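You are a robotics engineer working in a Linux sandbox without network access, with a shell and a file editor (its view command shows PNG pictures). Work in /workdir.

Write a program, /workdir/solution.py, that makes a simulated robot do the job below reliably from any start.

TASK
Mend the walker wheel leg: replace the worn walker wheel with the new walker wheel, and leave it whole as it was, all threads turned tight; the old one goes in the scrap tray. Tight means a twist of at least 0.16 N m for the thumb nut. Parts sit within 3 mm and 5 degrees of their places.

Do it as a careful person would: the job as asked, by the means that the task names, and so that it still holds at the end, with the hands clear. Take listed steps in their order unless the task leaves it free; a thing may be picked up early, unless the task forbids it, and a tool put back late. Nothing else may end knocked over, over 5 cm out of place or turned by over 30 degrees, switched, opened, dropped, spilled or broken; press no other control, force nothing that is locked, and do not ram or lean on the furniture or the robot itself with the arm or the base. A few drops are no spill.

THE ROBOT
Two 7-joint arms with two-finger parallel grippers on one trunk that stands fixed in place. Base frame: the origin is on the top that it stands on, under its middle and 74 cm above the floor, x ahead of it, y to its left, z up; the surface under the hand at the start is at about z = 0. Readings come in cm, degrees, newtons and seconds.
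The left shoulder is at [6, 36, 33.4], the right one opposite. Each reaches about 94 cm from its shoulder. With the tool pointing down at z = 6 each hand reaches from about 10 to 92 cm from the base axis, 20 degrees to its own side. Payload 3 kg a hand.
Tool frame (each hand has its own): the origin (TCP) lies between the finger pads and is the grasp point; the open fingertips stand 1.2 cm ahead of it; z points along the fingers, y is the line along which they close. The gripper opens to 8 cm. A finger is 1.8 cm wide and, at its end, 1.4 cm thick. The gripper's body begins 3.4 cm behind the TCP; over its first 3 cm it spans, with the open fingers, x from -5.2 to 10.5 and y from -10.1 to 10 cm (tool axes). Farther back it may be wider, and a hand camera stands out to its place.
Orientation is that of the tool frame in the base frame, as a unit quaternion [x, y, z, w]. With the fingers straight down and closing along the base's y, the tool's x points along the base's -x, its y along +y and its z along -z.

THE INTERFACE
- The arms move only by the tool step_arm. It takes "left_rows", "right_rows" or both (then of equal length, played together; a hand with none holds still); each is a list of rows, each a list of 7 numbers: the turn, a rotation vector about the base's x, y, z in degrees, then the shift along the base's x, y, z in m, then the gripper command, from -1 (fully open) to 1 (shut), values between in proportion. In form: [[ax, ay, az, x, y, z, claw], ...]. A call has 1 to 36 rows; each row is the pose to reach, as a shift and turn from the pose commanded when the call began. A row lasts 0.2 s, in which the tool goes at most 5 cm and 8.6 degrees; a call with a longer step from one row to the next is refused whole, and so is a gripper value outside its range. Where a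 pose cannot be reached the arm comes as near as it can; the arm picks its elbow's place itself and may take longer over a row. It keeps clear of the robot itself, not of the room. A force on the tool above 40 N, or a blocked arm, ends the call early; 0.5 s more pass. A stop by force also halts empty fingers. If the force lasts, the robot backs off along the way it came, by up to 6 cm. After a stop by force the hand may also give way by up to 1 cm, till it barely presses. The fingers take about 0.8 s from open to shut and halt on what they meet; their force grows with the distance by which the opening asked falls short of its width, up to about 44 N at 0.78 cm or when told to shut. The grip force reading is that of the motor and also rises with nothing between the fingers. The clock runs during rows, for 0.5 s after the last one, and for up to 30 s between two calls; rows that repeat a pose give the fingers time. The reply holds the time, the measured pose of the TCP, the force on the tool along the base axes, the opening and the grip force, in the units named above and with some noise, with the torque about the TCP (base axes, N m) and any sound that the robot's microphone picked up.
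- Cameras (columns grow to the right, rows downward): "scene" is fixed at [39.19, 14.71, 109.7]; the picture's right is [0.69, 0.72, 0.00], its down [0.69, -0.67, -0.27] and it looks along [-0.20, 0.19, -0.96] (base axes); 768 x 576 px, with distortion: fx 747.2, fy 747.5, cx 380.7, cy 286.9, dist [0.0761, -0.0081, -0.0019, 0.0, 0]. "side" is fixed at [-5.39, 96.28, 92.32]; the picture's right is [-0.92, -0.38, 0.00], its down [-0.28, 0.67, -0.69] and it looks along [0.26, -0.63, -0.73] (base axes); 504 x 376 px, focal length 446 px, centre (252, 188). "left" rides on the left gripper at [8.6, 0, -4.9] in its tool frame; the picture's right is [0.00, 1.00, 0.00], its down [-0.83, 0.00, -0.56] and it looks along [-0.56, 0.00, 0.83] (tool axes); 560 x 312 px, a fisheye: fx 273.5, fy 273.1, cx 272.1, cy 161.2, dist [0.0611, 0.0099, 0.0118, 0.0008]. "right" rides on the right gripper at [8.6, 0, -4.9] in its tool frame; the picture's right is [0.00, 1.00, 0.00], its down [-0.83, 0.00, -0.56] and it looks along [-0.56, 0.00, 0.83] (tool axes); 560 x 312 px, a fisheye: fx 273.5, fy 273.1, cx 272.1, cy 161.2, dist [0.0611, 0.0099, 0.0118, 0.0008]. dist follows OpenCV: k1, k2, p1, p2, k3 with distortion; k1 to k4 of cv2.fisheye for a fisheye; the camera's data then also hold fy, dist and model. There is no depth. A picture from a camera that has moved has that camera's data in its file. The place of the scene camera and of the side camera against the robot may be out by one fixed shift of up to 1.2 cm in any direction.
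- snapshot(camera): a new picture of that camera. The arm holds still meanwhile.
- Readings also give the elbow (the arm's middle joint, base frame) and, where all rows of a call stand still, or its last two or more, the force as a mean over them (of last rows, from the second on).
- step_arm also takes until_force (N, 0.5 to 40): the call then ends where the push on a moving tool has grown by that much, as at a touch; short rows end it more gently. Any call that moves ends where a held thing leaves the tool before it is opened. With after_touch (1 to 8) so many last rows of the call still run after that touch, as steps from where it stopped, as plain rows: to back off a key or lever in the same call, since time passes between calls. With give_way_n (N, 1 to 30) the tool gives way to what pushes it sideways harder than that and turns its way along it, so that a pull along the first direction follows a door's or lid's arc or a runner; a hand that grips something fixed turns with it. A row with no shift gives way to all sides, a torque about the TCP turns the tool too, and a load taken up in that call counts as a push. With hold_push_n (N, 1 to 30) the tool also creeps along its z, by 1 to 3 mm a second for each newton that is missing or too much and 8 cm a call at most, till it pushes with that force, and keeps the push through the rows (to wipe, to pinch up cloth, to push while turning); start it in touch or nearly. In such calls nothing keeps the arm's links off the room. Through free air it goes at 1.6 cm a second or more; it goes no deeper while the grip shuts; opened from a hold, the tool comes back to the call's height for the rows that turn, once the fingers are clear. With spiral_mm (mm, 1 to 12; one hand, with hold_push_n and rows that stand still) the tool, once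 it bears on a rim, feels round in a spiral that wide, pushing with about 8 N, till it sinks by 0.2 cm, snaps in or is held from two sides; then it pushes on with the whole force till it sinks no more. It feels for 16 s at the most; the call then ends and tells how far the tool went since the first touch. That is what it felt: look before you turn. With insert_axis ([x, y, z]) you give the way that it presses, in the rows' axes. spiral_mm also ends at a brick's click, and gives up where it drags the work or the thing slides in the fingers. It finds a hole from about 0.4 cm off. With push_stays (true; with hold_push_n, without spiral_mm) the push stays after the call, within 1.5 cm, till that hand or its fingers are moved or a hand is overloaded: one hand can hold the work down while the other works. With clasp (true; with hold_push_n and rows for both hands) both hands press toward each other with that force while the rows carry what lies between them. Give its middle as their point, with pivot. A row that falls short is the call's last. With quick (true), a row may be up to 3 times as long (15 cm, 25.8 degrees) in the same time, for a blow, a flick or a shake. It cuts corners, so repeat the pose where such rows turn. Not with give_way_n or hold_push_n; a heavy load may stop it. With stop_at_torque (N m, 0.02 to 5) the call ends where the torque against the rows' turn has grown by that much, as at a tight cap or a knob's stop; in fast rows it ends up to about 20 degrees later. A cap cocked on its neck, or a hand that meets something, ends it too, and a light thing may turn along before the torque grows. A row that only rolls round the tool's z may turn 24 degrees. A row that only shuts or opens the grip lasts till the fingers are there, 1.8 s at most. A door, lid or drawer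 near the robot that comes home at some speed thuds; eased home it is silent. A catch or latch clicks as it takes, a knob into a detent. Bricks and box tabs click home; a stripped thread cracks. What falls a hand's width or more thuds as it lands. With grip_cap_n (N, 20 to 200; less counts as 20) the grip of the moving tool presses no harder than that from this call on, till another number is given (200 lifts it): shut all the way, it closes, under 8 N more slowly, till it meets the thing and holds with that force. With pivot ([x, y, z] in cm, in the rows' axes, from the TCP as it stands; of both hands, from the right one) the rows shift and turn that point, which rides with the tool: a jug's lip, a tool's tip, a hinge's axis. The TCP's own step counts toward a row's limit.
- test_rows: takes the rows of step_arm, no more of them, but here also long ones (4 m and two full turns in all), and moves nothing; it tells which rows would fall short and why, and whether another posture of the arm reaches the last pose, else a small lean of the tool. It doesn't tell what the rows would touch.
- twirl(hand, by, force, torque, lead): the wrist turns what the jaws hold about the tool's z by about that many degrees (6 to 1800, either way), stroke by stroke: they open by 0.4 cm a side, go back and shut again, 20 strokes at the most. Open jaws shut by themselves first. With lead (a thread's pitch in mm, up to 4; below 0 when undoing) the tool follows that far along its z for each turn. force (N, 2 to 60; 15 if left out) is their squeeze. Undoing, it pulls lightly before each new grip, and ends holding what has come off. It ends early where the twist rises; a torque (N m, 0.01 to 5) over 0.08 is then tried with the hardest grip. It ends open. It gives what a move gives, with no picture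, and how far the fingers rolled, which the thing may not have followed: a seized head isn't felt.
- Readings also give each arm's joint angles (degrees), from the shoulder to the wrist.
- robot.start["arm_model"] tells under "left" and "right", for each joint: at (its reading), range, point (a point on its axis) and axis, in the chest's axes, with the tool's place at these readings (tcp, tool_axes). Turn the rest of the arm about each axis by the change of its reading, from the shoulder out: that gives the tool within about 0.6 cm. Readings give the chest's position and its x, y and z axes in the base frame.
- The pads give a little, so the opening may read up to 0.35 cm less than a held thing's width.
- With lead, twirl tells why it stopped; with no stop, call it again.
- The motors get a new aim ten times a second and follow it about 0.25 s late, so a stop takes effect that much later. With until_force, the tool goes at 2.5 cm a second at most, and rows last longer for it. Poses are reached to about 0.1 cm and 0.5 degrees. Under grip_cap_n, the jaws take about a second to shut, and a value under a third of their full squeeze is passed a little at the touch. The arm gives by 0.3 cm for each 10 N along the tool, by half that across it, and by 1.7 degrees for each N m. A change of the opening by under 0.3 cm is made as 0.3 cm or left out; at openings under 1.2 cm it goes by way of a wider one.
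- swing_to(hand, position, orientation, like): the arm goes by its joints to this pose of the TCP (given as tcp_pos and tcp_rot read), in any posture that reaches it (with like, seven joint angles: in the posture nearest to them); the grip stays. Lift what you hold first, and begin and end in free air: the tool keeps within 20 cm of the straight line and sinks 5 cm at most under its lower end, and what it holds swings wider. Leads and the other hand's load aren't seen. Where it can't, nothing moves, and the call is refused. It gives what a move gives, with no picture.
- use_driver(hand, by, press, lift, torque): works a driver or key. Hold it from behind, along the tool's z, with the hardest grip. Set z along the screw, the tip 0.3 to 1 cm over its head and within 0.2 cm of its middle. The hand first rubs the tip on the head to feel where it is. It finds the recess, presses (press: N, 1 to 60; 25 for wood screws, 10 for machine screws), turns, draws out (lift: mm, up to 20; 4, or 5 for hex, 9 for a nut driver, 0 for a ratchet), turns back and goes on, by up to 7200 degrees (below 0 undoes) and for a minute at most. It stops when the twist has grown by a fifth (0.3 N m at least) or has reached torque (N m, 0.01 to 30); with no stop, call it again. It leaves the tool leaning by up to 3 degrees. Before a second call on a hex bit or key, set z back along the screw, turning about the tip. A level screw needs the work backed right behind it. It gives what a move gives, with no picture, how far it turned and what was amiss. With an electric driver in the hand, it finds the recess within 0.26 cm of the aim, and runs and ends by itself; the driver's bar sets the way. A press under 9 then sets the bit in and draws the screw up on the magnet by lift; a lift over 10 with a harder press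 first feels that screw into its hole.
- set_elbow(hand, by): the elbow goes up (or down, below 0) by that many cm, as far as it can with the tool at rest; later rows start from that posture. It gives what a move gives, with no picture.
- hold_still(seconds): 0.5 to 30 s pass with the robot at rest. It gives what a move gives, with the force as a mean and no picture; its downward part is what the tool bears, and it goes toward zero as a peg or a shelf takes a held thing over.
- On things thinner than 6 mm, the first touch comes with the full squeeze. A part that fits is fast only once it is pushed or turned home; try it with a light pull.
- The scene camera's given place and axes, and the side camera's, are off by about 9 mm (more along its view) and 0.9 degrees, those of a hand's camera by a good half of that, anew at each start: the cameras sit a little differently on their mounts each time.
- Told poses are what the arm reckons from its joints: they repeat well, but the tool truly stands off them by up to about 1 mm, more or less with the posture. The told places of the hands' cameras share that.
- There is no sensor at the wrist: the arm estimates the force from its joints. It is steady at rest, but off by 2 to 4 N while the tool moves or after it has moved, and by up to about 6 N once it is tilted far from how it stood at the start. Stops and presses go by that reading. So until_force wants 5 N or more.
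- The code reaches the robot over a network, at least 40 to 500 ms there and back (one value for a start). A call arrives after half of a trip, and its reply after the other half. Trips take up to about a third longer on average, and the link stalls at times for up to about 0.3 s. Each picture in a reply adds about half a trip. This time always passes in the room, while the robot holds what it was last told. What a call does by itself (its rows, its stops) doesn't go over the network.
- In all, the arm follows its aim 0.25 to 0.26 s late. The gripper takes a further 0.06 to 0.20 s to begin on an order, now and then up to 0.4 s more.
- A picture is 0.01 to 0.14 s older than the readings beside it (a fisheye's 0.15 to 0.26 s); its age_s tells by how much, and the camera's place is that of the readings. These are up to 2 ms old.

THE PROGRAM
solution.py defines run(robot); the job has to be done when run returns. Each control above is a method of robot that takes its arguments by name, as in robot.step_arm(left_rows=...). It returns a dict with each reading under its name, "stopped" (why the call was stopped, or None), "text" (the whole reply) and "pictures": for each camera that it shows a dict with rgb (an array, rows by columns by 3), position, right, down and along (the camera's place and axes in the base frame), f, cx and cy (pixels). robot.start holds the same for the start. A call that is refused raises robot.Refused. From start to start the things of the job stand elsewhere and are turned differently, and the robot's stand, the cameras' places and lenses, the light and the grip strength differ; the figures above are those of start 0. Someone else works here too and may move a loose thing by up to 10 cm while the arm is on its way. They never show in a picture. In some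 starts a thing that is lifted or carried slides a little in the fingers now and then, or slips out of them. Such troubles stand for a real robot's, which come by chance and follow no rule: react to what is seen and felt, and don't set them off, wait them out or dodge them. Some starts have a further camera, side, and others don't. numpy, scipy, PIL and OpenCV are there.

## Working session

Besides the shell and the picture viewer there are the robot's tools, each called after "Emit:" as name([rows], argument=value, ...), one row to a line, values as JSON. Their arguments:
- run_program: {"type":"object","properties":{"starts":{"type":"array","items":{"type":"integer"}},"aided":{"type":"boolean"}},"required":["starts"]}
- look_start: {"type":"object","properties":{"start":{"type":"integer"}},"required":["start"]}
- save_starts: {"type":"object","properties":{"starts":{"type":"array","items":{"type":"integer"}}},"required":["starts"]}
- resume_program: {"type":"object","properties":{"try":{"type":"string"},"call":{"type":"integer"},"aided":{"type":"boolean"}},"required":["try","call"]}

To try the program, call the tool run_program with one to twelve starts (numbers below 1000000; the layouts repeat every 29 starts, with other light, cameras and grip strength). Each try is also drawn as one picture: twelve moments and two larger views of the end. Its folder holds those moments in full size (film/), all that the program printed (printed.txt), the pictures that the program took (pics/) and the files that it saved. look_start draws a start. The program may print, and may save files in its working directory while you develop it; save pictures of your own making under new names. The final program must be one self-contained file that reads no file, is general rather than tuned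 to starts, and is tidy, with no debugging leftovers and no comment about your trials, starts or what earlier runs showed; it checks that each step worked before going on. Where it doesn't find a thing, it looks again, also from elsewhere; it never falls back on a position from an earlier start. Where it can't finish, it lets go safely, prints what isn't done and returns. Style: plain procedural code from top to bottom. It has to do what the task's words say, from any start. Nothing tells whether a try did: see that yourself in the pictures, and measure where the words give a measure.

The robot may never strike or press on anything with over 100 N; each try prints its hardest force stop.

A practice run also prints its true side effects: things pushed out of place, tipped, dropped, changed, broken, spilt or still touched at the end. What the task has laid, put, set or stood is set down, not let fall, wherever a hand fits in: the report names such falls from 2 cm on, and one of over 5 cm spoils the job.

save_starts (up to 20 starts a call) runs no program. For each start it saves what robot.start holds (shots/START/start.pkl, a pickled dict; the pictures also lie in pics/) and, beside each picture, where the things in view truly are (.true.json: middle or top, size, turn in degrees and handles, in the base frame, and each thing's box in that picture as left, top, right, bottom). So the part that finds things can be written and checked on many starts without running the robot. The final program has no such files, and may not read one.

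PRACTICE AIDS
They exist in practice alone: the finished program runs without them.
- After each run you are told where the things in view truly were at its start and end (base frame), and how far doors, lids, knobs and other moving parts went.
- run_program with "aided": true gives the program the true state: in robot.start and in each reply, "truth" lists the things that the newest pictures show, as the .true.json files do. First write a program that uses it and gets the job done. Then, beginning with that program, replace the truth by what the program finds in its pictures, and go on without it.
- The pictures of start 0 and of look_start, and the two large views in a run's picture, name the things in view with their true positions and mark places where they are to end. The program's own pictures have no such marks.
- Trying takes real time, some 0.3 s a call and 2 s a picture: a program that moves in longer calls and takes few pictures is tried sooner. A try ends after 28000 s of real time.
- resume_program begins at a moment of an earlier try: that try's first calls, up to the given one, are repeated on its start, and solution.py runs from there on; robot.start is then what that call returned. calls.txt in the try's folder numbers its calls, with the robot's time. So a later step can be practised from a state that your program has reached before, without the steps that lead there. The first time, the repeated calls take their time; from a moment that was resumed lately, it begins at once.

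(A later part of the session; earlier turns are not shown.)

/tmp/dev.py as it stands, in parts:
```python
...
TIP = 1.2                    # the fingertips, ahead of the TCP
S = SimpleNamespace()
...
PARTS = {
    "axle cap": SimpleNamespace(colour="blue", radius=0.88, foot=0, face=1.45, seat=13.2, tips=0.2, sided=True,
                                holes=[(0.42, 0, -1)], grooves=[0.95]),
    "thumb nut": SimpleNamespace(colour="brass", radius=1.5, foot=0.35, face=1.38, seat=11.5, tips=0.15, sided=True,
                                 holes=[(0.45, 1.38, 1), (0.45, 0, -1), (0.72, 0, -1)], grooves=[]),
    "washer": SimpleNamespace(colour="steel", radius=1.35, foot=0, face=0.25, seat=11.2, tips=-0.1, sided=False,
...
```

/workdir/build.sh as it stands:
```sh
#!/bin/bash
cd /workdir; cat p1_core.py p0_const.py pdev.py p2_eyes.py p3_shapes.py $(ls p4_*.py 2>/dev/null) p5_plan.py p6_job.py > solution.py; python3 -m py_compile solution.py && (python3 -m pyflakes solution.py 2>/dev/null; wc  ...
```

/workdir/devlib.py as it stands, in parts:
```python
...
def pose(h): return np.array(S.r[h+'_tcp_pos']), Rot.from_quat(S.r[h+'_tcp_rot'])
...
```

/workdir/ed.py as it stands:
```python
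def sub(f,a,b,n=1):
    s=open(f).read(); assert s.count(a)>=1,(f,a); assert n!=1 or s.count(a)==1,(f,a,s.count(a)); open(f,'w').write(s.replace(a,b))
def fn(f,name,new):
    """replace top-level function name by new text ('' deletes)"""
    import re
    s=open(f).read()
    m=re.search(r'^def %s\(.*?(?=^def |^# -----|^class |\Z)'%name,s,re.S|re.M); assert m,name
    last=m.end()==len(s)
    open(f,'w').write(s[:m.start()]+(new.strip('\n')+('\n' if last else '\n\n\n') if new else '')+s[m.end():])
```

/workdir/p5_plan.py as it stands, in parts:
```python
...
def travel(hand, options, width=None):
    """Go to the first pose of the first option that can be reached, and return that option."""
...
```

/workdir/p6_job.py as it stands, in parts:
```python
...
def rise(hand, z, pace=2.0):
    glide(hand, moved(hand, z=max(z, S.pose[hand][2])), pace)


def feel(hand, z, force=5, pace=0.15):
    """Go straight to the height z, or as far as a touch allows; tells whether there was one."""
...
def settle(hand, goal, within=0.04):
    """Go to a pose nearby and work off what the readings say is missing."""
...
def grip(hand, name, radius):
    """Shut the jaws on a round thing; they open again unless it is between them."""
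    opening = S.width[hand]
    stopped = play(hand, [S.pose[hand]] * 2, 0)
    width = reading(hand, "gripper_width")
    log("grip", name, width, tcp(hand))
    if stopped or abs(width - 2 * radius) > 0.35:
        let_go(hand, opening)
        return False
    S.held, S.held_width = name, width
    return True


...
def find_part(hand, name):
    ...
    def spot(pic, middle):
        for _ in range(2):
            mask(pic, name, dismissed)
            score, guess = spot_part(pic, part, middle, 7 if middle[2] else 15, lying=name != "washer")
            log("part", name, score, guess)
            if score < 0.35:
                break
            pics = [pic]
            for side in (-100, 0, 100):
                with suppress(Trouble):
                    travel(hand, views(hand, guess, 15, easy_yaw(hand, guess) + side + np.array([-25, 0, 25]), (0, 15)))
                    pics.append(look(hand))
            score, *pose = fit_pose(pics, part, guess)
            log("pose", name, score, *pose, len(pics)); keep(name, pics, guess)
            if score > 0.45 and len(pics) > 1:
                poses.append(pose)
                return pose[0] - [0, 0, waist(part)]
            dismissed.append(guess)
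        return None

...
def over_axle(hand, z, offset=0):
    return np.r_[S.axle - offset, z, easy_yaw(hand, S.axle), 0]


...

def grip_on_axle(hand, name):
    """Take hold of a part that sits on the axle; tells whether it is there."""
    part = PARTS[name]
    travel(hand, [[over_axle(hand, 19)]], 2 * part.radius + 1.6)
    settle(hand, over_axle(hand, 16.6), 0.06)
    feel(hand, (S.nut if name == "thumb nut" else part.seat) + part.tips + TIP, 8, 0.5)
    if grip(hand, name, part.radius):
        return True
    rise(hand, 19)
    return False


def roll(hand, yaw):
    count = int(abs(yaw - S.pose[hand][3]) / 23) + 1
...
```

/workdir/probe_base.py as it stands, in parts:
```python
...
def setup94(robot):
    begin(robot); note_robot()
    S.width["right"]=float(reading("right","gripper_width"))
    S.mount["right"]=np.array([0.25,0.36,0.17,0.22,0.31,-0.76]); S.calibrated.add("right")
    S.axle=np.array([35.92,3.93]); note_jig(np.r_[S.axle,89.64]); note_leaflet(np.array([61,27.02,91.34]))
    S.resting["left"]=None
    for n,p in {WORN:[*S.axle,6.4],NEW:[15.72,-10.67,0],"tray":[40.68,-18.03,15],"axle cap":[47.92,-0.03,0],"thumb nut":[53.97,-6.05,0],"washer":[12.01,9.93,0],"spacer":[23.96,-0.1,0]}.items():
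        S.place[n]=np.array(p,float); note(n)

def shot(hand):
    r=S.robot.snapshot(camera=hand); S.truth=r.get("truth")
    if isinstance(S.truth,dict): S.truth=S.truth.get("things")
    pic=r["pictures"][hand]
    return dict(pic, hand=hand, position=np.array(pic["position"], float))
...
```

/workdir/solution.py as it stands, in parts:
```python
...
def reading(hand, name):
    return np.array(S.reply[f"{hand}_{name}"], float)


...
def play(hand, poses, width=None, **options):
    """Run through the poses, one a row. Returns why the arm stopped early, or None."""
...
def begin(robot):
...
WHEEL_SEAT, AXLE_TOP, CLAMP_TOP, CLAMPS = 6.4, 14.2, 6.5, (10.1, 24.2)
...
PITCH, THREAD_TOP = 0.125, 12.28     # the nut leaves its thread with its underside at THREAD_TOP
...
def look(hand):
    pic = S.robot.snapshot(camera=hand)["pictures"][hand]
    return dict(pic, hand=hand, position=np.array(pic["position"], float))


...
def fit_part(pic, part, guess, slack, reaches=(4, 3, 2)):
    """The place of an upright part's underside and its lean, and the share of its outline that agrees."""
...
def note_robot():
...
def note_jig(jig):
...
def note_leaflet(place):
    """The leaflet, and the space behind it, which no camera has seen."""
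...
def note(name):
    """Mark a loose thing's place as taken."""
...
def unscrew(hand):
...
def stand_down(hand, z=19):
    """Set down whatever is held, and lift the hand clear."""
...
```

View /workdir/m.png

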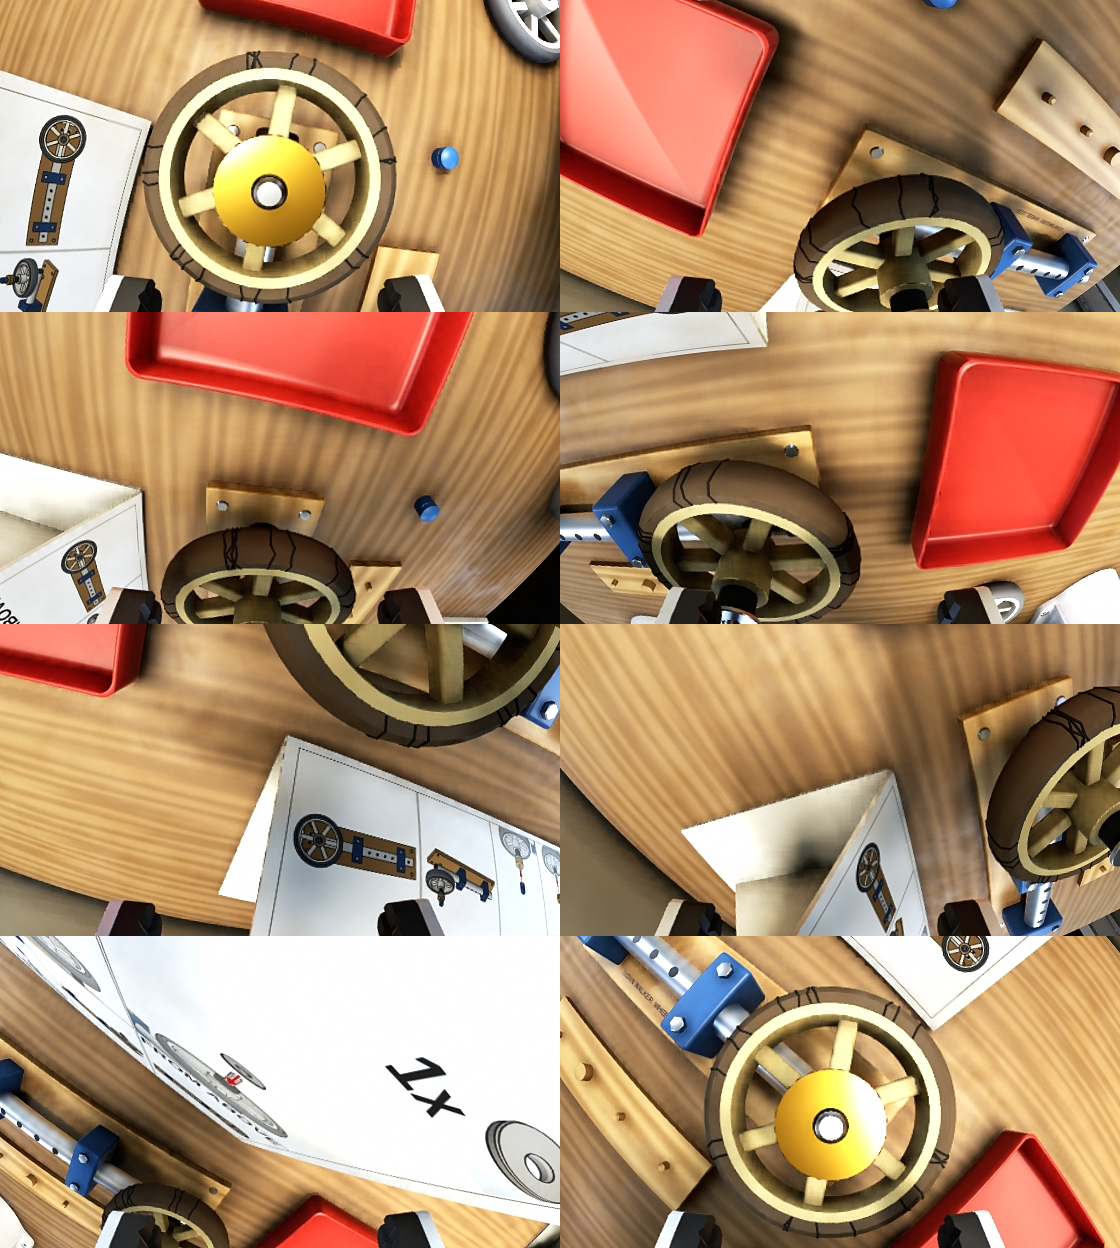

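```bash
cd /workdir && python3 - <<'E'
from ed import *
fn('p6_job.py','grip_on_axle','''
def grip_on_axle(hand, name):
    """Take hold of a part that sits on the axle, from up to three sides; tells whether it is there."""
    part = PARTS[name]
    for side in np.outer((0, 60, -60), [0, 0, 0, 1, 0]):
        travel(hand, [[over_axle(hand, 19) + side]], 2 * part.radius + 1.6)
        settle(hand, over_axle(hand, 16.6) + side, 0.06)
        feel(hand, (S.nut if name == "thumb nut" else part.seat) + part.tips + TIP, 8, 0.5)
        if grip(hand, name, part.radius):
            return True
        rise(hand, 19)
    return False
''')
sub('p6_job.py','if stopped or abs(width - 2 * radius) > 0.35:','if stopped or not -0.4 < width - 2 * radius < 0.17:')
sub('p6_job.py','if score > 0.45 and len(pics) > 1:\n                poses.append','if score > 0.5 and len(pics) > 1:\n                poses.append')
E
./build.sh; cat pdev.py; grep -h " pose " runs/0[34]*/log.txt | awk '{s=($3=="thumb"||$3=="axle")?$5:$4; print $3, s}' | sort -k1,1 -k2n | awk '$2>0.4{printf "%s:%s ", $1,$2} END{print ""}'
```

```text
1631 solution.py


def log(*a):
    np.set_printoptions(precision=2, suppress=True, linewidth=200)
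    with open("log.txt", "a") as f:
        print("%4.0f" % S.reply["clock"], *[round(float(x), 2) if isinstance(x, (float, np.floating)) else x for x in a], file=f)


def keep(name, pics, guess):
    import pickle
    S.kept = getattr(S, "kept", []) + [(name, getattr(S, "true", None), pics, S.mount["right"], guess)]
    pickle.dump(S.kept, open("drops.pkl", "wb"))
axle:0.59 axle:0.7 axle:0.7 axle:0.79 axle:0.85 axle:0.85 axle:0.87 axle:0.88 axle:0.88 axle:0.89 axle:0.89 axle:0.89 axle:0.9 axle:0.9 axle:0.9 axle:0.9 axle:0.94 axle:0.95 axle:0.96 spacer:0.7 spacer:0.74 spacer:0.78 spacer:0.81 spacer:0.87 spacer:0.88 spacer:0.89 spacer:0.89 spacer:0.9 spacer:0.9 spacer:0.9 spacer:0.91 spacer:0.91 spacer:0.91 spacer:0.92 spacer:0.92 spacer:0.94 spacer:0.94 spacer:0.95 spacer:0.95 stopped:in stopped:in stopped:in stopped:in stopped:in stopped:in stopped:in stopped:in stopped:in stopped:in stopped:in stopped:in stopped:in stopped:in stopped:in stopped:in stopped:in stopped:in stopped:in stopped:in stopped:in stopped:in stopped:in stopped:in stopped:in stopped:in stopped:in stopped:in stopped:in stopped:in stopped:in stopped:in stopped:in stopped:in stopped:in stopped:in stopped:in stopped:in stopped:in stopped:in stopped:in stopped:in stopped:in stopped:in stopped:in stopped:in stopped:in stopped:in stopped:in stopped:in stopped:in stopped:in stopped:in stopped:in stopped:in stopped:in stopped:in thumb:0.41 thumb:0.41 thumb:0.44 thumb:0.48 thumb:0.55 thumb:0.57 thumb:0.64 thumb:0.66 thumb:0.75 thumb:0.77 thumb:0.79 thumb:0.82 thumb:0.84 thumb:0.86 thumb:0.86 thumb:0.86 thumb:0.86 thumb:0.87 thumb:0.87 thumb:0.87 thumb:0.87 thumb:0.87 thumb:0.87 thumb:0.87 thumb:0.87 thumb:0.88 thumb:0.88 thumb:0.89 thumb:0.9 thumb:0.9 thumb:0.93 washer:0.47 washer:0.52 washer:0.77 washer:0.78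 washer:0.8 washer:0.8 washer:0.8 washer:0.81 washer:0.82 washer:0.82 washer:0.83 washer:0.83 washer:0.84 washer:0.85 washer:0.86 washer:0.87 washer:0.9 
```

Emit:
run_program(starts=[182])

```text
start 182: the program ran to its end; ended at 809 s after 377 calls; force stops 0; side effects: none; picture: runs/045_start182/film.png
truly, at the start (base frame, cm): new walker wheel middle [12.0, -13.6, 1.7], turned 27.0 degrees; spacer bush middle [36.0, 9.0, 10.5], turned -90.0 degrees; axle washer middle [36.0, 9.0, 11.3], turned -90.0 degrees; thumb nut middle [36.0, 9.0, 12.2], turned -90.0 degrees; axle cap middle [36.0, 9.0, 14.1], turned -90.0 degrees; worn walker wheel middle [36.0, 9.0, 8.1], turned -90.0 degrees; scrap top [35.7, -11.2, 0.4], turned -94.0 degrees; wheel leaflet middle [58.0, 26.6, 13.3], turned -97.0 degrees; peg board middle [23.5, 25.0, 0.9], turned -90.0 degrees
truly, at the end (base frame, cm): new walker wheel middle [36.1, 9.0, 8.1], turned 28.0 degrees; spacer bush middle [36.0, 9.1, 10.5], turned -117.0 degrees; axle washer middle [36.0, 9.0, 11.3], turned -160.0 degrees; thumb nut middle [36.0, 9.0, 12.2], turned 164.0 degrees; axle cap middle [36.0, 9.0, 14.1], turned -59.0 degrees; worn walker wheel middle [35.6, -11.2, 2.1], turned -83.0 degrees; scrap top [35.7, -11.2, 0.4], turned -94.0 degrees; scrap tray middle [35.7, -11.2, 1.8], turned -94.0 degrees; wheel leaflet middle [58.0, 26.6, 13.3], turned -97.0 degrees; peg board middle [23.5, 25.0, 0.9], turned -90.0 degrees
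Done.
```

```bash
cd /workdir && awk '$1>=195 && $1<=330' runs/045_start182/log.txt | cut -c1-200
```

```text
 195 pull 0.0
 203 grip thumb nut 2.93 [36.02  9.03 13.67]
 210 pull 0.43
 227 parked thumb nut [14.05  8.96  1.4 ] [214.94   0.  ] 7 0
 246 grip washer 2.62 [35.97  8.92 12.26]
 263 parked washer [51.97 -7.07  1.32] [152.22   0.  ] 7 0
 278 grip spacer 1.86 [36.02  9.   11.32]
 298 parked spacer [18.04  6.98  1.5 ] [149.4    0.14] 7 0
 305 tray 0.98 [ 35.71 -11.19  -4.75]
 305 search tray [ 35.55 -11.03   0.  ] [ 35.71 -11.19  -4.75]
 313 swing [ 40.3 -32.1   4.  142.7   2.3  69.1  -2.2] None
 320 wheel worn wheel 0.91 [35.99  8.97  8.65]
 320 fit worn wheel [35.97  8.93  8.68  0.04  0.34] right [35.99  8.97 19.15 81.32 34.  ] [35.99  8.97 10.15 81.32 34.  ]
 329 grip worn wheel 2.93 [35.97  8.94 10.13]
```

```bash
cd /workdir && cat > probe_182.py <<'E'


def run(robot):
    begin(robot)
    note_robot()
    S.axle = np.array([35.98, 8.97])
    S.mount["right"] = np.array([0.05, -0.64, 1.19, 0.85, 0.5, -0.06])
    note_jig(np.r_[S.axle, 90.64])
    note_leaflet(np.array([59.37, 27.31, 84.69]))
    S.place[WORN] = np.r_[S.axle, WHEEL_SEAT]
    note(WORN)
    S.width["right"] = float(reading("right", "gripper_width"))
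    S.place["thumb nut"], S.nut = np.r_[S.axle, 0], THREAD_TOP
    rise("right", 19)
    play("right", [S.pose["right"]] * 2, 4.6)
    for side in (0, 90):
        travel("right", [[over_axle("right", 19) + [0, 0, 0, side, 0]]], 4.6)
        pic = look("right")
        for z in (11.5, 12.3, 13, 13.7):
            print(side, z, *fit_part(pic, PARTS["thumb nut"], np.r_[S.axle, z], [0.1, 0.1, 0.5, 10, 10], (8, 6, 4, 3, 2)))
    print(grip_on_axle("right", "thumb nut"))
    print(open("log.txt").read())
E
./build.sh; cat probe_182.py >> solution.py
```

```text
1631 solution.py
```

Emit:
resume_program(try="044_start182", call=106)

```text
start 182: the program ran to its end; ended at 239 s after 13 calls; force stops 0; side effects: ww nut is still touched; picture: runs/046_start182/film.png
truly, at the start (base frame, cm): new walker wheel middle [12.0, -13.6, 1.7], turned 27.0 degrees; spacer bush middle [36.0, 9.0, 10.5], turned -90.0 degrees; axle washer middle [36.0, 9.0, 11.3], turned -90.0 degrees; thumb nut middle [36.0, 9.0, 12.2], turned -90.0 degrees; axle cap middle [36.0, 9.0, 14.1], turned -90.0 degrees; worn walker wheel middle [36.0, 9.0, 8.1], turned -90.0 degrees; scrap top [35.7, -11.2, 0.4], turned -94.0 degrees; wheel leaflet middle [58.0, 26.6, 13.3], turned -97.0 degrees; peg board middle [23.5, 25.0, 0.9], turned -90.0 degrees
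truly, at the end (base frame, cm): new walker wheel middle [12.0, -13.6, 1.7], turned 27.0 degrees; spacer bush middle [36.0, 9.0, 10.5], turned -90.0 degrees; axle washer middle [36.0, 9.0, 11.3], turned -90.0 degrees; thumb nut middle [35.9, 9.1, 14.2], turned 159.0 degrees; axle cap middle [22.0, 5.0, 0.9], turned 177.0 degrees; worn walker wheel middle [36.0, 9.0, 8.1], turned -90.0 degrees; scrap top [35.7, -11.2, 0.4], turned -94.0 degrees; scrap tray middle [35.7, -11.2, 1.8], turned -94.0 degrees; peg board middle [23.5, 25.0, 0.9], turned -90.0 degrees; wheel leaflet middle [58.0, 26.6, 13.3], turned -97.0 degrees
0 11.5 [35.68193258  7.74704668 12.72097069 -9.80983749 20.95541675] 0.3274336283185841
0 12.3 [ 36.35675792   7.30475466  13.66963604 -23.45373918  -2.84264445] 0.25663716814159293
0 13 [36.36608602  7.50950003 14.45030864 -4.65896286 -5.16834629] 0.3805309734513274
0 13.7 [35.46866913  9.04216824 13.63296494 -5.39694202 13.12033821] 0.336283185840708
90 11.5 [37.15510622  9.56335811 12.84969708 14.19161073 -3.70235652] 0.4247787610619469
90 12.3 [ 35.61085307   8.40111767  12.62366939 -26.6911713   20.41997711] 0.3008849557522124
90 13 [36.57879323  9.37428053 13.44404672  5.16233335 -8.97111932] 0.4424778761061947
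90 13.7 [34.75212259  8.6278352  12.34751329 -4.69339177  0.49899103] 0.2920353982300885
True
 239 grip thumb nut 3.04 [36.    8.99 13.66]
```

```bash
cd /workdir && python3 - <<'E'
s=open('probe_182.py').read()
i=s.index('    rise("right", 19)')
s=s[:i]+'''    S.calibrated.add("right")
    S.overview = []
    stand_down("right")
    print(grip_on_axle("right", "thumb nut"))
    unscrew("right")
    rise("right", AXLE_TOP + TIP + 1.2, 0.5)
    rise("right", 22)
    look("right")
    print(open("log.txt").read())
'''
open('probe_182.py','w').write(s)
E
./build.sh; cat probe_182.py >> solution.py
```

```text
1631 solution.py
```

Emit:
resume_program(try="044_start182", call=104)

```text
start 182: the program ran to its end; ended at 258 s after 25 calls; force stops 1, the hardest at 40 N; side effects: ww nut is still touched; picture: runs/047_start182/film.png
truly, at the start (base frame, cm): new walker wheel middle [12.0, -13.6, 1.7], turned 27.0 degrees; spacer bush middle [36.0, 9.0, 10.5], turned -90.0 degrees; axle washer middle [36.0, 9.0, 11.3], turned -90.0 degrees; thumb nut middle [36.0, 9.0, 12.2], turned -90.0 degrees; axle cap middle [36.0, 9.0, 14.1], turned -90.0 degrees; worn walker wheel middle [36.0, 9.0, 8.1], turned -90.0 degrees; scrap top [35.7, -11.2, 0.4], turned -94.0 degrees; wheel leaflet middle [58.0, 26.6, 13.3], turned -97.0 degrees; peg board middle [23.5, 25.0, 0.9], turned -90.0 degrees
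truly, at the end (base frame, cm): new walker wheel middle [12.0, -13.6, 1.7], turned 27.0 degrees; spacer bush middle [36.0, 9.0, 10.5], turned -90.0 degrees; axle washer middle [36.0, 9.0, 11.3], turned -90.0 degrees; thumb nut middle [36.0, 9.0, 21.2], turned 178.0 degrees; axle cap middle [22.0, 5.0, 0.9], turned 177.0 degrees; worn walker wheel middle [36.0, 9.0, 8.1], turned -90.0 degrees; scrap top [35.7, -11.2, 0.4], turned -94.0 degrees; scrap tray middle [35.7, -11.2, 1.8], turned -94.0 degrees; peg board middle [23.5, 25.0, 0.9], turned -90.0 degrees; wheel leaflet middle [58.0, 26.6, 13.3], turned -97.0 degrees
True
 225 grip thumb nut 1.44 [35.94  8.97 13.64]
 239 grip thumb nut 3.0 [36.01  9.   13.65]
 247 grip thumb nut 2.93 [36.01  9.   13.68]
 251 STOP stopped in row 12 (right hand): the force on the tool passed its limit at 40 N (the readings are from after the stop); the commanded pose is now the measured one ["right joints allow a turn about the tool's z of: [260.0, -100.0]", 'stops so far: 1, the hardest at 40 N'] [36.    8.98 13.76] 3.0
 253 pull 0.49
```

```bash
cd /workdir && ./build.sh && mkdir -p bak8 && cp p*.py bak8/
```

```text
1631 solution.py
```

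Emit:
run_program(starts=[185,186,187,188,189,190,191,192,193,194,195,196])

```text
start 185: the program ran to its end; ended at 614 s after 341 calls; force stops 0; side effects: none; picture: runs/048_start185/film.png
truly, at the start (base frame, cm): new walker wheel middle [24.9, -15.5, 1.7], turned 23.0 degrees; spacer bush middle [36.0, 4.0, 10.5], turned -90.0 degrees; axle washer middle [36.0, 4.0, 11.3], turned -90.0 degrees; thumb nut middle [36.0, 4.0, 12.2], turned -90.0 degrees; axle cap middle [36.0, 4.0, 14.1], turned -90.0 degrees; worn walker wheel middle [36.0, 4.0, 8.1], turned -90.0 degrees; scrap top [51.7, -19.2, 0.4], turned -110.0 degrees; wheel leaflet middle [59.2, 15.1, 13.3], turned -94.0 degrees; scrap tray middle [51.7, -19.2, 1.8], turned -110.0 degrees; knurled knob middle [41.0, -41.0, 1.0], turned -90.0 degrees
truly, at the end (base frame, cm): new walker wheel middle [36.1, 4.0, 8.1], turned 16.0 degrees; spacer bush middle [36.0, 4.0, 10.5], turned -91.0 degrees; axle washer middle [36.0, 4.1, 11.3], turned -91.0 degrees; thumb nut middle [36.0, 4.0, 12.2], turned -83.0 degrees; axle cap middle [36.0, 4.0, 14.1], turned -73.0 degrees; worn walker wheel middle [51.7, -19.2, 2.1], turned 137.0 degrees; scrap top [51.7, -19.2, 0.4], turned -110.0 degrees; wheel leaflet middle [59.2, 15.1, 13.3], turned -94.0 degrees; peg board middle [23.5, 20.0, 0.9], turned -90.0 degrees; scrap tray middle [51.7, -19.2, 1.8], turned -110.0 degrees
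Done.

start 186: the program ran to its end; ended at 986 s after 508 calls; force stops 1, the hardest at 42 N; side effects: none; picture: runs/048_start186/film.png
truly, at the start (base frame, cm): new walker wheel middle [23.3, -17.4, 1.7], turned -172.0 degrees; spacer bush middle [36.0, 4.0, 10.5], turned -90.0 degrees; axle washer middle [36.0, 4.0, 11.3], turned -90.0 degrees; thumb nut middle [36.0, 4.0, 12.2], turned -90.0 degrees; axle cap middle [36.0, 4.0, 14.1], turned -90.0 degrees; worn walker wheel middle [36.0, 4.0, 8.1], turned -90.0 degrees; scrap top [56.5, -13.3, 0.4], turned -93.0 degrees; wheel leaflet middle [55.7, 21.8, 13.3], turned -94.0 degrees; scrap tray middle [56.5, -13.3, 1.8], turned -93.0 degrees
truly, at the end (base frame, cm): new walker wheel middle [36.0, 4.0, 8.1], turned -177.0 degrees; spacer bush middle [36.0, 4.0, 10.5], turned 89.0 degrees; axle washer middle [36.0, 4.0, 11.3], turned 114.0 degrees; thumb nut middle [36.0, 4.0, 12.2], turned 171.0 degrees; axle cap middle [36.0, 4.0, 14.1], turned -70.0 degrees; worn walker wheel middle [56.5, -13.4, 2.1], turned 104.0 degrees; scrap top [56.5, -13.3, 0.4], turned -93.0 degrees; wheel leaflet middle [55.7, 21.8, 13.3], turned -94.0 degrees; peg board middle [23.5, 20.0, 0.9], turned -90.0 degrees; scrap tray middle [56.5, -13.3, 1.8], turned -93.0 degrees
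Done.

start 187: the program ran to its end; ended at 657 s after 335 calls; force stops 0; side effects: none; picture: runs/048_start187/film.png
truly, at the start (base frame, cm): new walker wheel middle [22.7, -5.5, 1.7], turned -28.0 degrees; spacer bush middle [36.0, 4.0, 10.5], turned -90.0 degrees; axle washer middle [36.0, 4.0, 11.3], turned -90.0 degrees; thumb nut middle [36.0, 4.0, 12.2], turned -90.0 degrees; axle cap middle [36.0, 4.0, 14.1], turned -90.0 degrees; worn walker wheel middle [36.0, 4.0, 8.1], turned -90.0 degrees; scrap top [51.5, -20.1, 0.4], turned -127.0 degrees; wheel leaflet middle [58.7, 21.1, 13.3], turned -87.0 degrees; scrap tray middle [51.5, -20.1, 1.8], turned -127.0 degrees; knurled knob middle [41.0, -41.0, 1.0], turned -90.0 degrees; peg board middle [23.5, 20.0, 0.9], turned -90.0 degrees
truly, at the end (base frame, cm): new walker wheel middle [36.0, 4.0, 8.1], turned -26.0 degrees; spacer bush middle [36.1, 4.0, 10.5], turned -75.0 degrees; axle washer middle [36.0, 4.0, 11.3], turned -75.0 degrees; thumb nut middle [36.0, 4.0, 12.2], turned -91.0 degrees; axle cap middle [36.0, 4.0, 14.1], turned 87.0 degrees; worn walker wheel middle [51.4, -20.2, 2.1], turned -84.0 degrees; scrap top [51.5, -20.1, 0.4], turned -127.0 degrees; wheel leaflet middle [58.7, 21.1, 13.3], turned -87.0 degrees; peg board middle [23.5, 20.0, 0.9], turned -90.0 degrees; scrap tray middle [51.5, -20.1, 1.8], turned -127.0 degrees
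Done.

start 188: the program ran to its end; ended at 752 s after 395 calls; force stops 0; side effects: none; picture: runs/048_start188/film.png
truly, at the start (base frame, cm): new walker wheel middle [9.5, -16.2, 1.7], turned 15.0 degrees; spacer bush middle [36.0, 9.0, 10.5], turned -90.0 degrees; axle washer middle [36.0, 9.0, 11.3], turned -90.0 degrees; thumb nut middle [36.0, 9.0, 12.2], turned -90.0 degrees; axle cap middle [36.0, 9.0, 14.1], turned -90.0 degrees; worn walker wheel middle [36.0, 9.0, 8.1], turned -90.0 degrees; scrap top [36.9, -13.2, 0.4], turned -58.0 degrees; wheel leaflet middle [61.1, 18.6, 13.3], turned -90.0 degrees; tablet stand middle [78.1, 46.7, 54.5], turned 85.0 degrees
truly, at the end (base frame, cm): new walker wheel middle [36.0, 9.0, 8.1], turned 19.0 degrees; spacer bush middle [36.0, 9.1, 10.5], turned -32.0 degrees; axle washer middle [36.0, 9.0, 11.3], turned 66.0 degrees; thumb nut middle [36.0, 9.0, 12.2], turned 163.0 degrees; axle cap middle [36.0, 9.0, 14.1], turned -91.0 degrees; worn walker wheel middle [36.8, -13.3, 2.1], turned -90.0 degrees; scrap top [36.9, -13.2, 0.4], turned -58.0 degrees; wheel leaflet middle [61.1, 18.6, 13.3], turned -90.0 degrees; peg board middle [23.5, 25.0, 0.9], turned -90.0 degrees; scrap tray middle [36.9, -13.2, 1.8], turned -58.0 degrees; tablet stand middle [78.1, 46.7, 54.5], turned 85.0 degrees
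Done.

start 189: the program ran to its end; ended at 706 s after 359 calls; force stops 0; side effects: none; picture: runs/048_start189/film.png
truly, at the start (base frame, cm): new walker wheel middle [12.3, -18.9, 1.7], turned -41.0 degrees; spacer bush middle [36.0, 4.0, 10.5], turned -90.0 degrees; axle washer middle [36.0, 4.0, 11.3], turned -90.0 degrees; thumb nut middle [36.0, 4.0, 12.2], turned -90.0 degrees; axle cap middle [36.0, 4.0, 14.1], turned -90.0 degrees; worn walker wheel middle [36.0, 4.0, 8.1], turned -90.0 degrees; scrap top [53.5, -17.5, 0.4], turned -60.0 degrees; wheel leaflet middle [56.7, 21.3, 13.3], turned -87.0 degrees; knurled knob middle [41.0, -41.0, 1.0], turned -90.0 degrees; scrap tray middle [53.5, -17.5, 1.8], turned -60.0 degrees; window lid middle [33.0, -42.5, 1.2], turned -90.0 degrees; tablet stand middle [78.1, 41.7, 54.5], turned 85.0 degrees; alarm lens middle [25.0, -44.5, 1.2], turned -90.0 degrees; cup wheel middle [41.5, -55.5, 1.5], turned -50.0 degrees; tablet computer middle [79.8, 41.6, 57.1], turned 85.0 degrees
truly, at the end (base frame, cm): new walker wheel middle [36.0, 4.0, 8.1], turned 49.0 degrees; spacer bush middle [36.0, 4.0, 10.5], turned -78.0 degrees; axle washer middle [36.0, 3.9, 11.3], turned -60.0 degrees; thumb nut middle [36.0, 4.0, 12.2], turned -82.0 degrees; axle cap middle [36.0, 4.0, 14.1], turned -74.0 degrees; worn walker wheel middle [53.4, -17.5, 2.1], turned -61.0 degrees; scrap top [53.5, -17.5, 0.4], turned -60.0 degrees; wheel leaflet middle [56.7, 21.3, 13.3], turned -87.0 degrees; peg board middle [23.5, 20.0, 0.9], turned -90.0 degrees; scrap tray middle [53.5, -17.5, 1.8], turned -60.0 degrees
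Done.

start 190: the program ran to its end; ended at 685 s after 328 calls; force stops 0; side effects: none; picture: runs/048_start190/film.png
truly, at the start (base frame, cm): new walker wheel middle [18.3, -17.3, 1.7], turned 110.0 degrees; spacer bush middle [36.0, -1.0, 10.5], turned -90.0 degrees; axle washer middle [36.0, -1.0, 11.3], turned -90.0 degrees; thumb nut middle [36.0, -1.0, 12.2], turned -90.0 degrees; axle cap middle [36.0, -1.0, 14.1], turned -90.0 degrees; worn walker wheel middle [36.0, -1.0, 8.1], turned -90.0 degrees; scrap top [40.2, -27.0, 0.4], turned -79.0 degrees; wheel leaflet middle [56.1, 17.9, 13.3], turned -82.0 degrees; scrap tray middle [40.2, -27.0, 1.8], turned -79.0 degrees; knurled knob middle [41.0, -46.0, 1.0], turned -90.0 degrees
truly, at the end (base frame, cm): new walker wheel middle [36.0, -1.0, 8.1], turned 113.0 degrees; spacer bush middle [36.0, -1.0, 10.5], turned -90.0 degrees; axle washer middle [36.0, -0.9, 11.3], turned 45.0 degrees; thumb nut middle [36.0, -1.0, 12.2], turned 56.0 degrees; axle cap middle [36.0, -1.0, 14.1], turned -164.0 degrees; worn walker wheel middle [40.3, -26.9, 2.1], turned -88.0 degrees; scrap top [40.2, -27.0, 0.4], turned -79.0 degrees; wheel leaflet middle [56.1, 17.9, 13.3], turned -82.0 degrees; peg board middle [23.5, 15.0, 0.9], turned -90.0 degrees; scrap tray middle [40.2, -27.0, 1.8], turned -79.0 degrees
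Done.

start 191: the program ran to its end; ended at 694 s after 357 calls; force stops 0; side effects: none; picture: runs/048_start191/film.png
truly, at the start (base frame, cm): new walker wheel middle [12.9, -13.1, 1.7], turned 164.0 degrees; spacer bush middle [36.0, -6.0, 10.5], turned -90.0 degrees; axle washer middle [36.0, -6.0, 11.3], turned -90.0 degrees; thumb nut middle [36.0, -6.0, 12.2], turned -90.0 degrees; axle cap middle [36.0, -6.0, 14.1], turned -90.0 degrees; worn walker wheel middle [36.0, -6.0, 8.1], turned -90.0 degrees; scrap top [35.4, -21.8, 0.4], turned -75.0 degrees; wheel leaflet middle [55.6, 11.7, 13.3], turned -93.0 degrees; knurled knob middle [41.0, -51.0, 1.0], turned -90.0 degrees; scrap tray middle [35.4, -21.8, 1.8], turned -75.0 degrees
truly, at the end (base frame, cm): new walker wheel middle [36.0, -6.0, 8.1], turned 162.0 degrees; spacer bush middle [36.0, -5.9, 10.5], turned -89.0 degrees; axle washer middle [36.1, -5.9, 11.3], turned -90.0 degrees; thumb nut middle [36.0, -6.0, 12.2], turned -90.0 degrees; axle cap middle [36.0, -6.0, 14.1], turned -135.0 degrees; worn walker wheel middle [35.4, -21.8, 2.1], turned -169.0 degrees; scrap top [35.4, -21.8, 0.4], turned -75.0 degrees; scrap tray middle [35.4, -21.8, 1.8], turned -75.0 degrees; wheel leaflet middle [55.6, 11.7, 13.3], turned -93.0 degrees; peg board middle [23.5, 10.0, 0.9], turned -90.0 degrees
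Done.

start 192: the program ran to its end; ended at 741 s after 385 calls; force stops 0; side effects: none; picture: runs/048_start192/film.png
truly, at the start (base frame, cm): new walker wheel middle [22.5, -18.0, 1.7], turned -148.0 degrees; spacer bush middle [36.0, 14.0, 10.5], turned -90.0 degrees; axle washer middle [36.0, 14.0, 11.3], turned -90.0 degrees; thumb nut middle [36.0, 14.0, 12.2], turned -90.0 degrees; axle cap middle [36.0, 14.0, 14.1], turned -90.0 degrees; worn walker wheel middle [36.0, 14.0, 8.1], turned -90.0 degrees; scrap top [45.5, -7.8, 0.4], turned -61.0 degrees; wheel leaflet middle [60.5, 30.2, 13.3], turned -86.0 degrees; scrap tray middle [45.5, -7.8, 1.8], turned -61.0 degrees; knurled knob middle [41.0, -31.0, 1.0], turned -90.0 degrees
truly, at the end (base frame, cm): new walker wheel middle [36.1, 14.0, 8.1], turned -148.0 degrees; spacer bush middle [36.1, 14.0, 10.5], turned -80.0 degrees; axle washer middle [36.0, 14.1, 11.3], turned -18.0 degrees; thumb nut middle [36.0, 14.0, 12.2], turned 37.0 degrees; axle cap middle [36.0, 14.0, 14.1], turned -121.0 degrees; worn walker wheel middle [45.5, -7.8, 2.1], turned -93.0 degrees; scrap top [45.5, -7.8, 0.4], turned -61.0 degrees; peg board middle [23.5, 30.0, 0.9], turned -90.0 degrees; wheel leaflet middle [60.5, 30.2, 13.3], turned -86.0 degrees; scrap tray middle [45.5, -7.8, 1.8], turned -61.0 degrees
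Done.

start 193: the program ran to its end; ended at 725 s after 375 calls; force stops 0; side effects: none; picture: runs/048_start193/film.png
truly, at the start (base frame, cm): new walker wheel middle [20.9, -25.8, 1.7], turned 86.0 degrees; spacer bush middle [36.0, -6.0, 10.5], turned -90.0 degrees; axle washer middle [36.0, -6.0, 11.3], turned -90.0 degrees; thumb nut middle [36.0, -6.0, 12.2], turned -90.0 degrees; axle cap middle [36.0, -6.0, 14.1], turned -90.0 degrees; worn walker wheel middle [36.0, -6.0, 8.1], turned -90.0 degrees; scrap top [49.0, -29.1, 0.4], turned -116.0 degrees; wheel leaflet middle [54.7, 5.4, 13.3], turned -90.0 degrees; scrap tray middle [49.0, -29.1, 1.8], turned -116.0 degrees; knurled knob middle [41.0, -51.0, 1.0], turned -90.0 degrees; window lid middle [33.0, -52.5, 1.2], turned -90.0 degrees; alarm lens middle [25.0, -54.5, 1.2], turned -90.0 degrees
truly, at the end (base frame, cm): new walker wheel middle [36.0, -6.0, 8.1], turned 92.0 degrees; spacer bush middle [36.1, -6.0, 10.5], turned -168.0 degrees; axle washer middle [36.0, -6.1, 11.3], turned -67.0 degrees; thumb nut middle [36.0, -6.0, 12.2], turned 134.0 degrees; axle cap middle [36.0, -6.0, 14.1], turned 72.0 degrees; worn walker wheel middle [49.1, -29.0, 2.1], turned 134.0 degrees; scrap top [49.0, -29.1, 0.4], turned -116.0 degrees; wheel leaflet middle [54.7, 5.4, 13.3], turned -90.0 degrees; peg board middle [23.5, 10.0, 0.9], turned -90.0 degrees; scrap tray middle [49.0, -29.1, 1.8], turned -116.0 degrees
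Done.

start 194: the program ran to its end; ended at 616 s after 364 calls; force stops 0; side effects: none; picture: runs/048_start194/film.png
truly, at the start (base frame, cm): new walker wheel middle [18.3, -14.4, 1.7], turned -38.0 degrees; spacer bush middle [36.0, 4.0, 10.5], turned -90.0 degrees; axle washer middle [36.0, 4.0, 11.3], turned -90.0 degrees; thumb nut middle [36.0, 4.0, 12.2], turned -90.0 degrees; axle cap middle [36.0, 4.0, 14.1], turned -90.0 degrees; worn walker wheel middle [36.0, 4.0, 8.1], turned -90.0 degrees; scrap top [51.9, -19.2, 0.4], turned -89.0 degrees; wheel leaflet middle [59.6, 17.3, 13.3], turned -85.0 degrees; tablet stand middle [78.1, 41.7, 54.5], turned 85.0 degrees; tablet computer middle [79.8, 41.6, 57.1], turned 85.0 degrees; scrap tray middle [51.9, -19.2, 1.8], turned -89.0 degrees; knurled knob middle [41.0, -41.0, 1.0], turned -90.0 degrees
truly, at the end (base frame, cm): new walker wheel middle [36.0, 4.0, 8.1], turned -36.0 degrees; spacer bush middle [36.0, 4.0, 10.5], turned -178.0 degrees; axle washer middle [36.0, 4.0, 11.3], turned -74.0 degrees; thumb nut middle [36.0, 4.0, 12.2], turned -61.0 degrees; axle cap middle [36.0, 4.0, 14.1], turned -93.0 degrees; worn walker wheel middle [51.8, -19.2, 2.1], turned -79.0 degrees; scrap top [51.9, -19.2, 0.4], turned -89.0 degrees; wheel leaflet middle [59.6, 17.3, 13.3], turned -85.0 degrees; peg board middle [23.5, 20.0, 0.9], turned -90.0 degrees; scrap tray middle [51.9, -19.2, 1.8], turned -89.0 degrees
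Done.

start 195: the program ran to its end; ended at 612 s after 330 calls; force stops 0; side effects: none; picture: runs/048_start195/film.png
truly, at the start (base frame, cm): new walker wheel middle [17.2, 2.3, 1.7], turned -35.0 degrees; spacer bush middle [31.0, 9.0, 10.5], turned -90.0 degrees; axle washer middle [31.0, 9.0, 11.3], turned -90.0 degrees; thumb nut middle [31.0, 9.0, 12.2], turned -90.0 degrees; axle cap middle [31.0, 9.0, 14.1], turned -90.0 degrees; worn walker wheel middle [31.0, 9.0, 8.1], turned -90.0 degrees; scrap top [36.4, -17.6, 0.4], turned -98.0 degrees; wheel leaflet middle [50.6, 27.7, 13.3], turned -92.0 degrees
truly, at the end (base frame, cm): new walker wheel middle [31.0, 8.9, 8.1], turned -38.0 degrees; spacer bush middle [31.1, 9.0, 10.5], turned 166.0 degrees; axle washer middle [31.1, 9.0, 11.3], turned -97.0 degrees; thumb nut middle [31.0, 9.0, 12.2], turned 34.0 degrees; axle cap middle [31.0, 9.0, 14.1], turned 44.0 degrees; worn walker wheel middle [36.3, -17.7, 2.1], turned -90.0 degrees; scrap top [36.4, -17.6, 0.4], turned -98.0 degrees; wheel leaflet middle [50.6, 27.7, 13.3], turned -92.0 degrees; peg board middle [18.5, 25.0, 0.9], turned -90.0 degrees; scrap tray middle [36.4, -17.6, 1.8], turned -98.0 degrees
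Done.

start 196: the program ran to its end; ended at 782 s after 435 calls; force stops 0; side effects: none; picture: runs/048_start196/film.png
truly, at the start (base frame, cm): new walker wheel middle [16.8, 7.4, 1.7], turned 91.0 degrees; spacer bush middle [31.0, 14.0, 10.5], turned -90.0 degrees; axle washer middle [31.0, 14.0, 11.3], turned -90.0 degrees; thumb nut middle [31.0, 14.0, 12.2], turned -90.0 degrees; axle cap middle [31.0, 14.0, 14.1], turned -90.0 degrees; worn walker wheel middle [31.0, 14.0, 8.1], turned -90.0 degrees; scrap top [38.3, -5.8, 0.4], turned -111.0 degrees; tablet stand middle [73.1, 51.7, 54.5], turned 85.0 degrees; wheel leaflet middle [53.0, 34.7, 13.3], turned -95.0 degrees; tablet computer middle [74.7, 51.6, 57.1], turned 85.0 degrees; scrap tray middle [38.3, -5.8, 1.8], turned -111.0 degrees
truly, at the end (base frame, cm): new walker wheel middle [31.0, 14.0, 8.1], turned 87.0 degrees; spacer bush middle [31.0, 14.1, 10.5], turned -108.0 degrees; axle washer middle [31.0, 14.1, 11.3], turned -94.0 degrees; thumb nut middle [31.0, 14.0, 12.2], turned 21.0 degrees; axle cap middle [31.0, 14.0, 14.1], turned -93.0 degrees; worn walker wheel middle [38.3, -5.8, 2.1], turned -91.0 degrees; scrap top [38.3, -5.8, 0.4], turned -111.0 degrees; peg board middle [18.5, 30.0, 0.9], turned -90.0 degrees; scrap tray middle [38.3, -5.8, 1.8], turned -111.0 degrees; wheel leaflet middle [53.0, 34.7, 13.3], turned -95.0 degrees
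Done.
```

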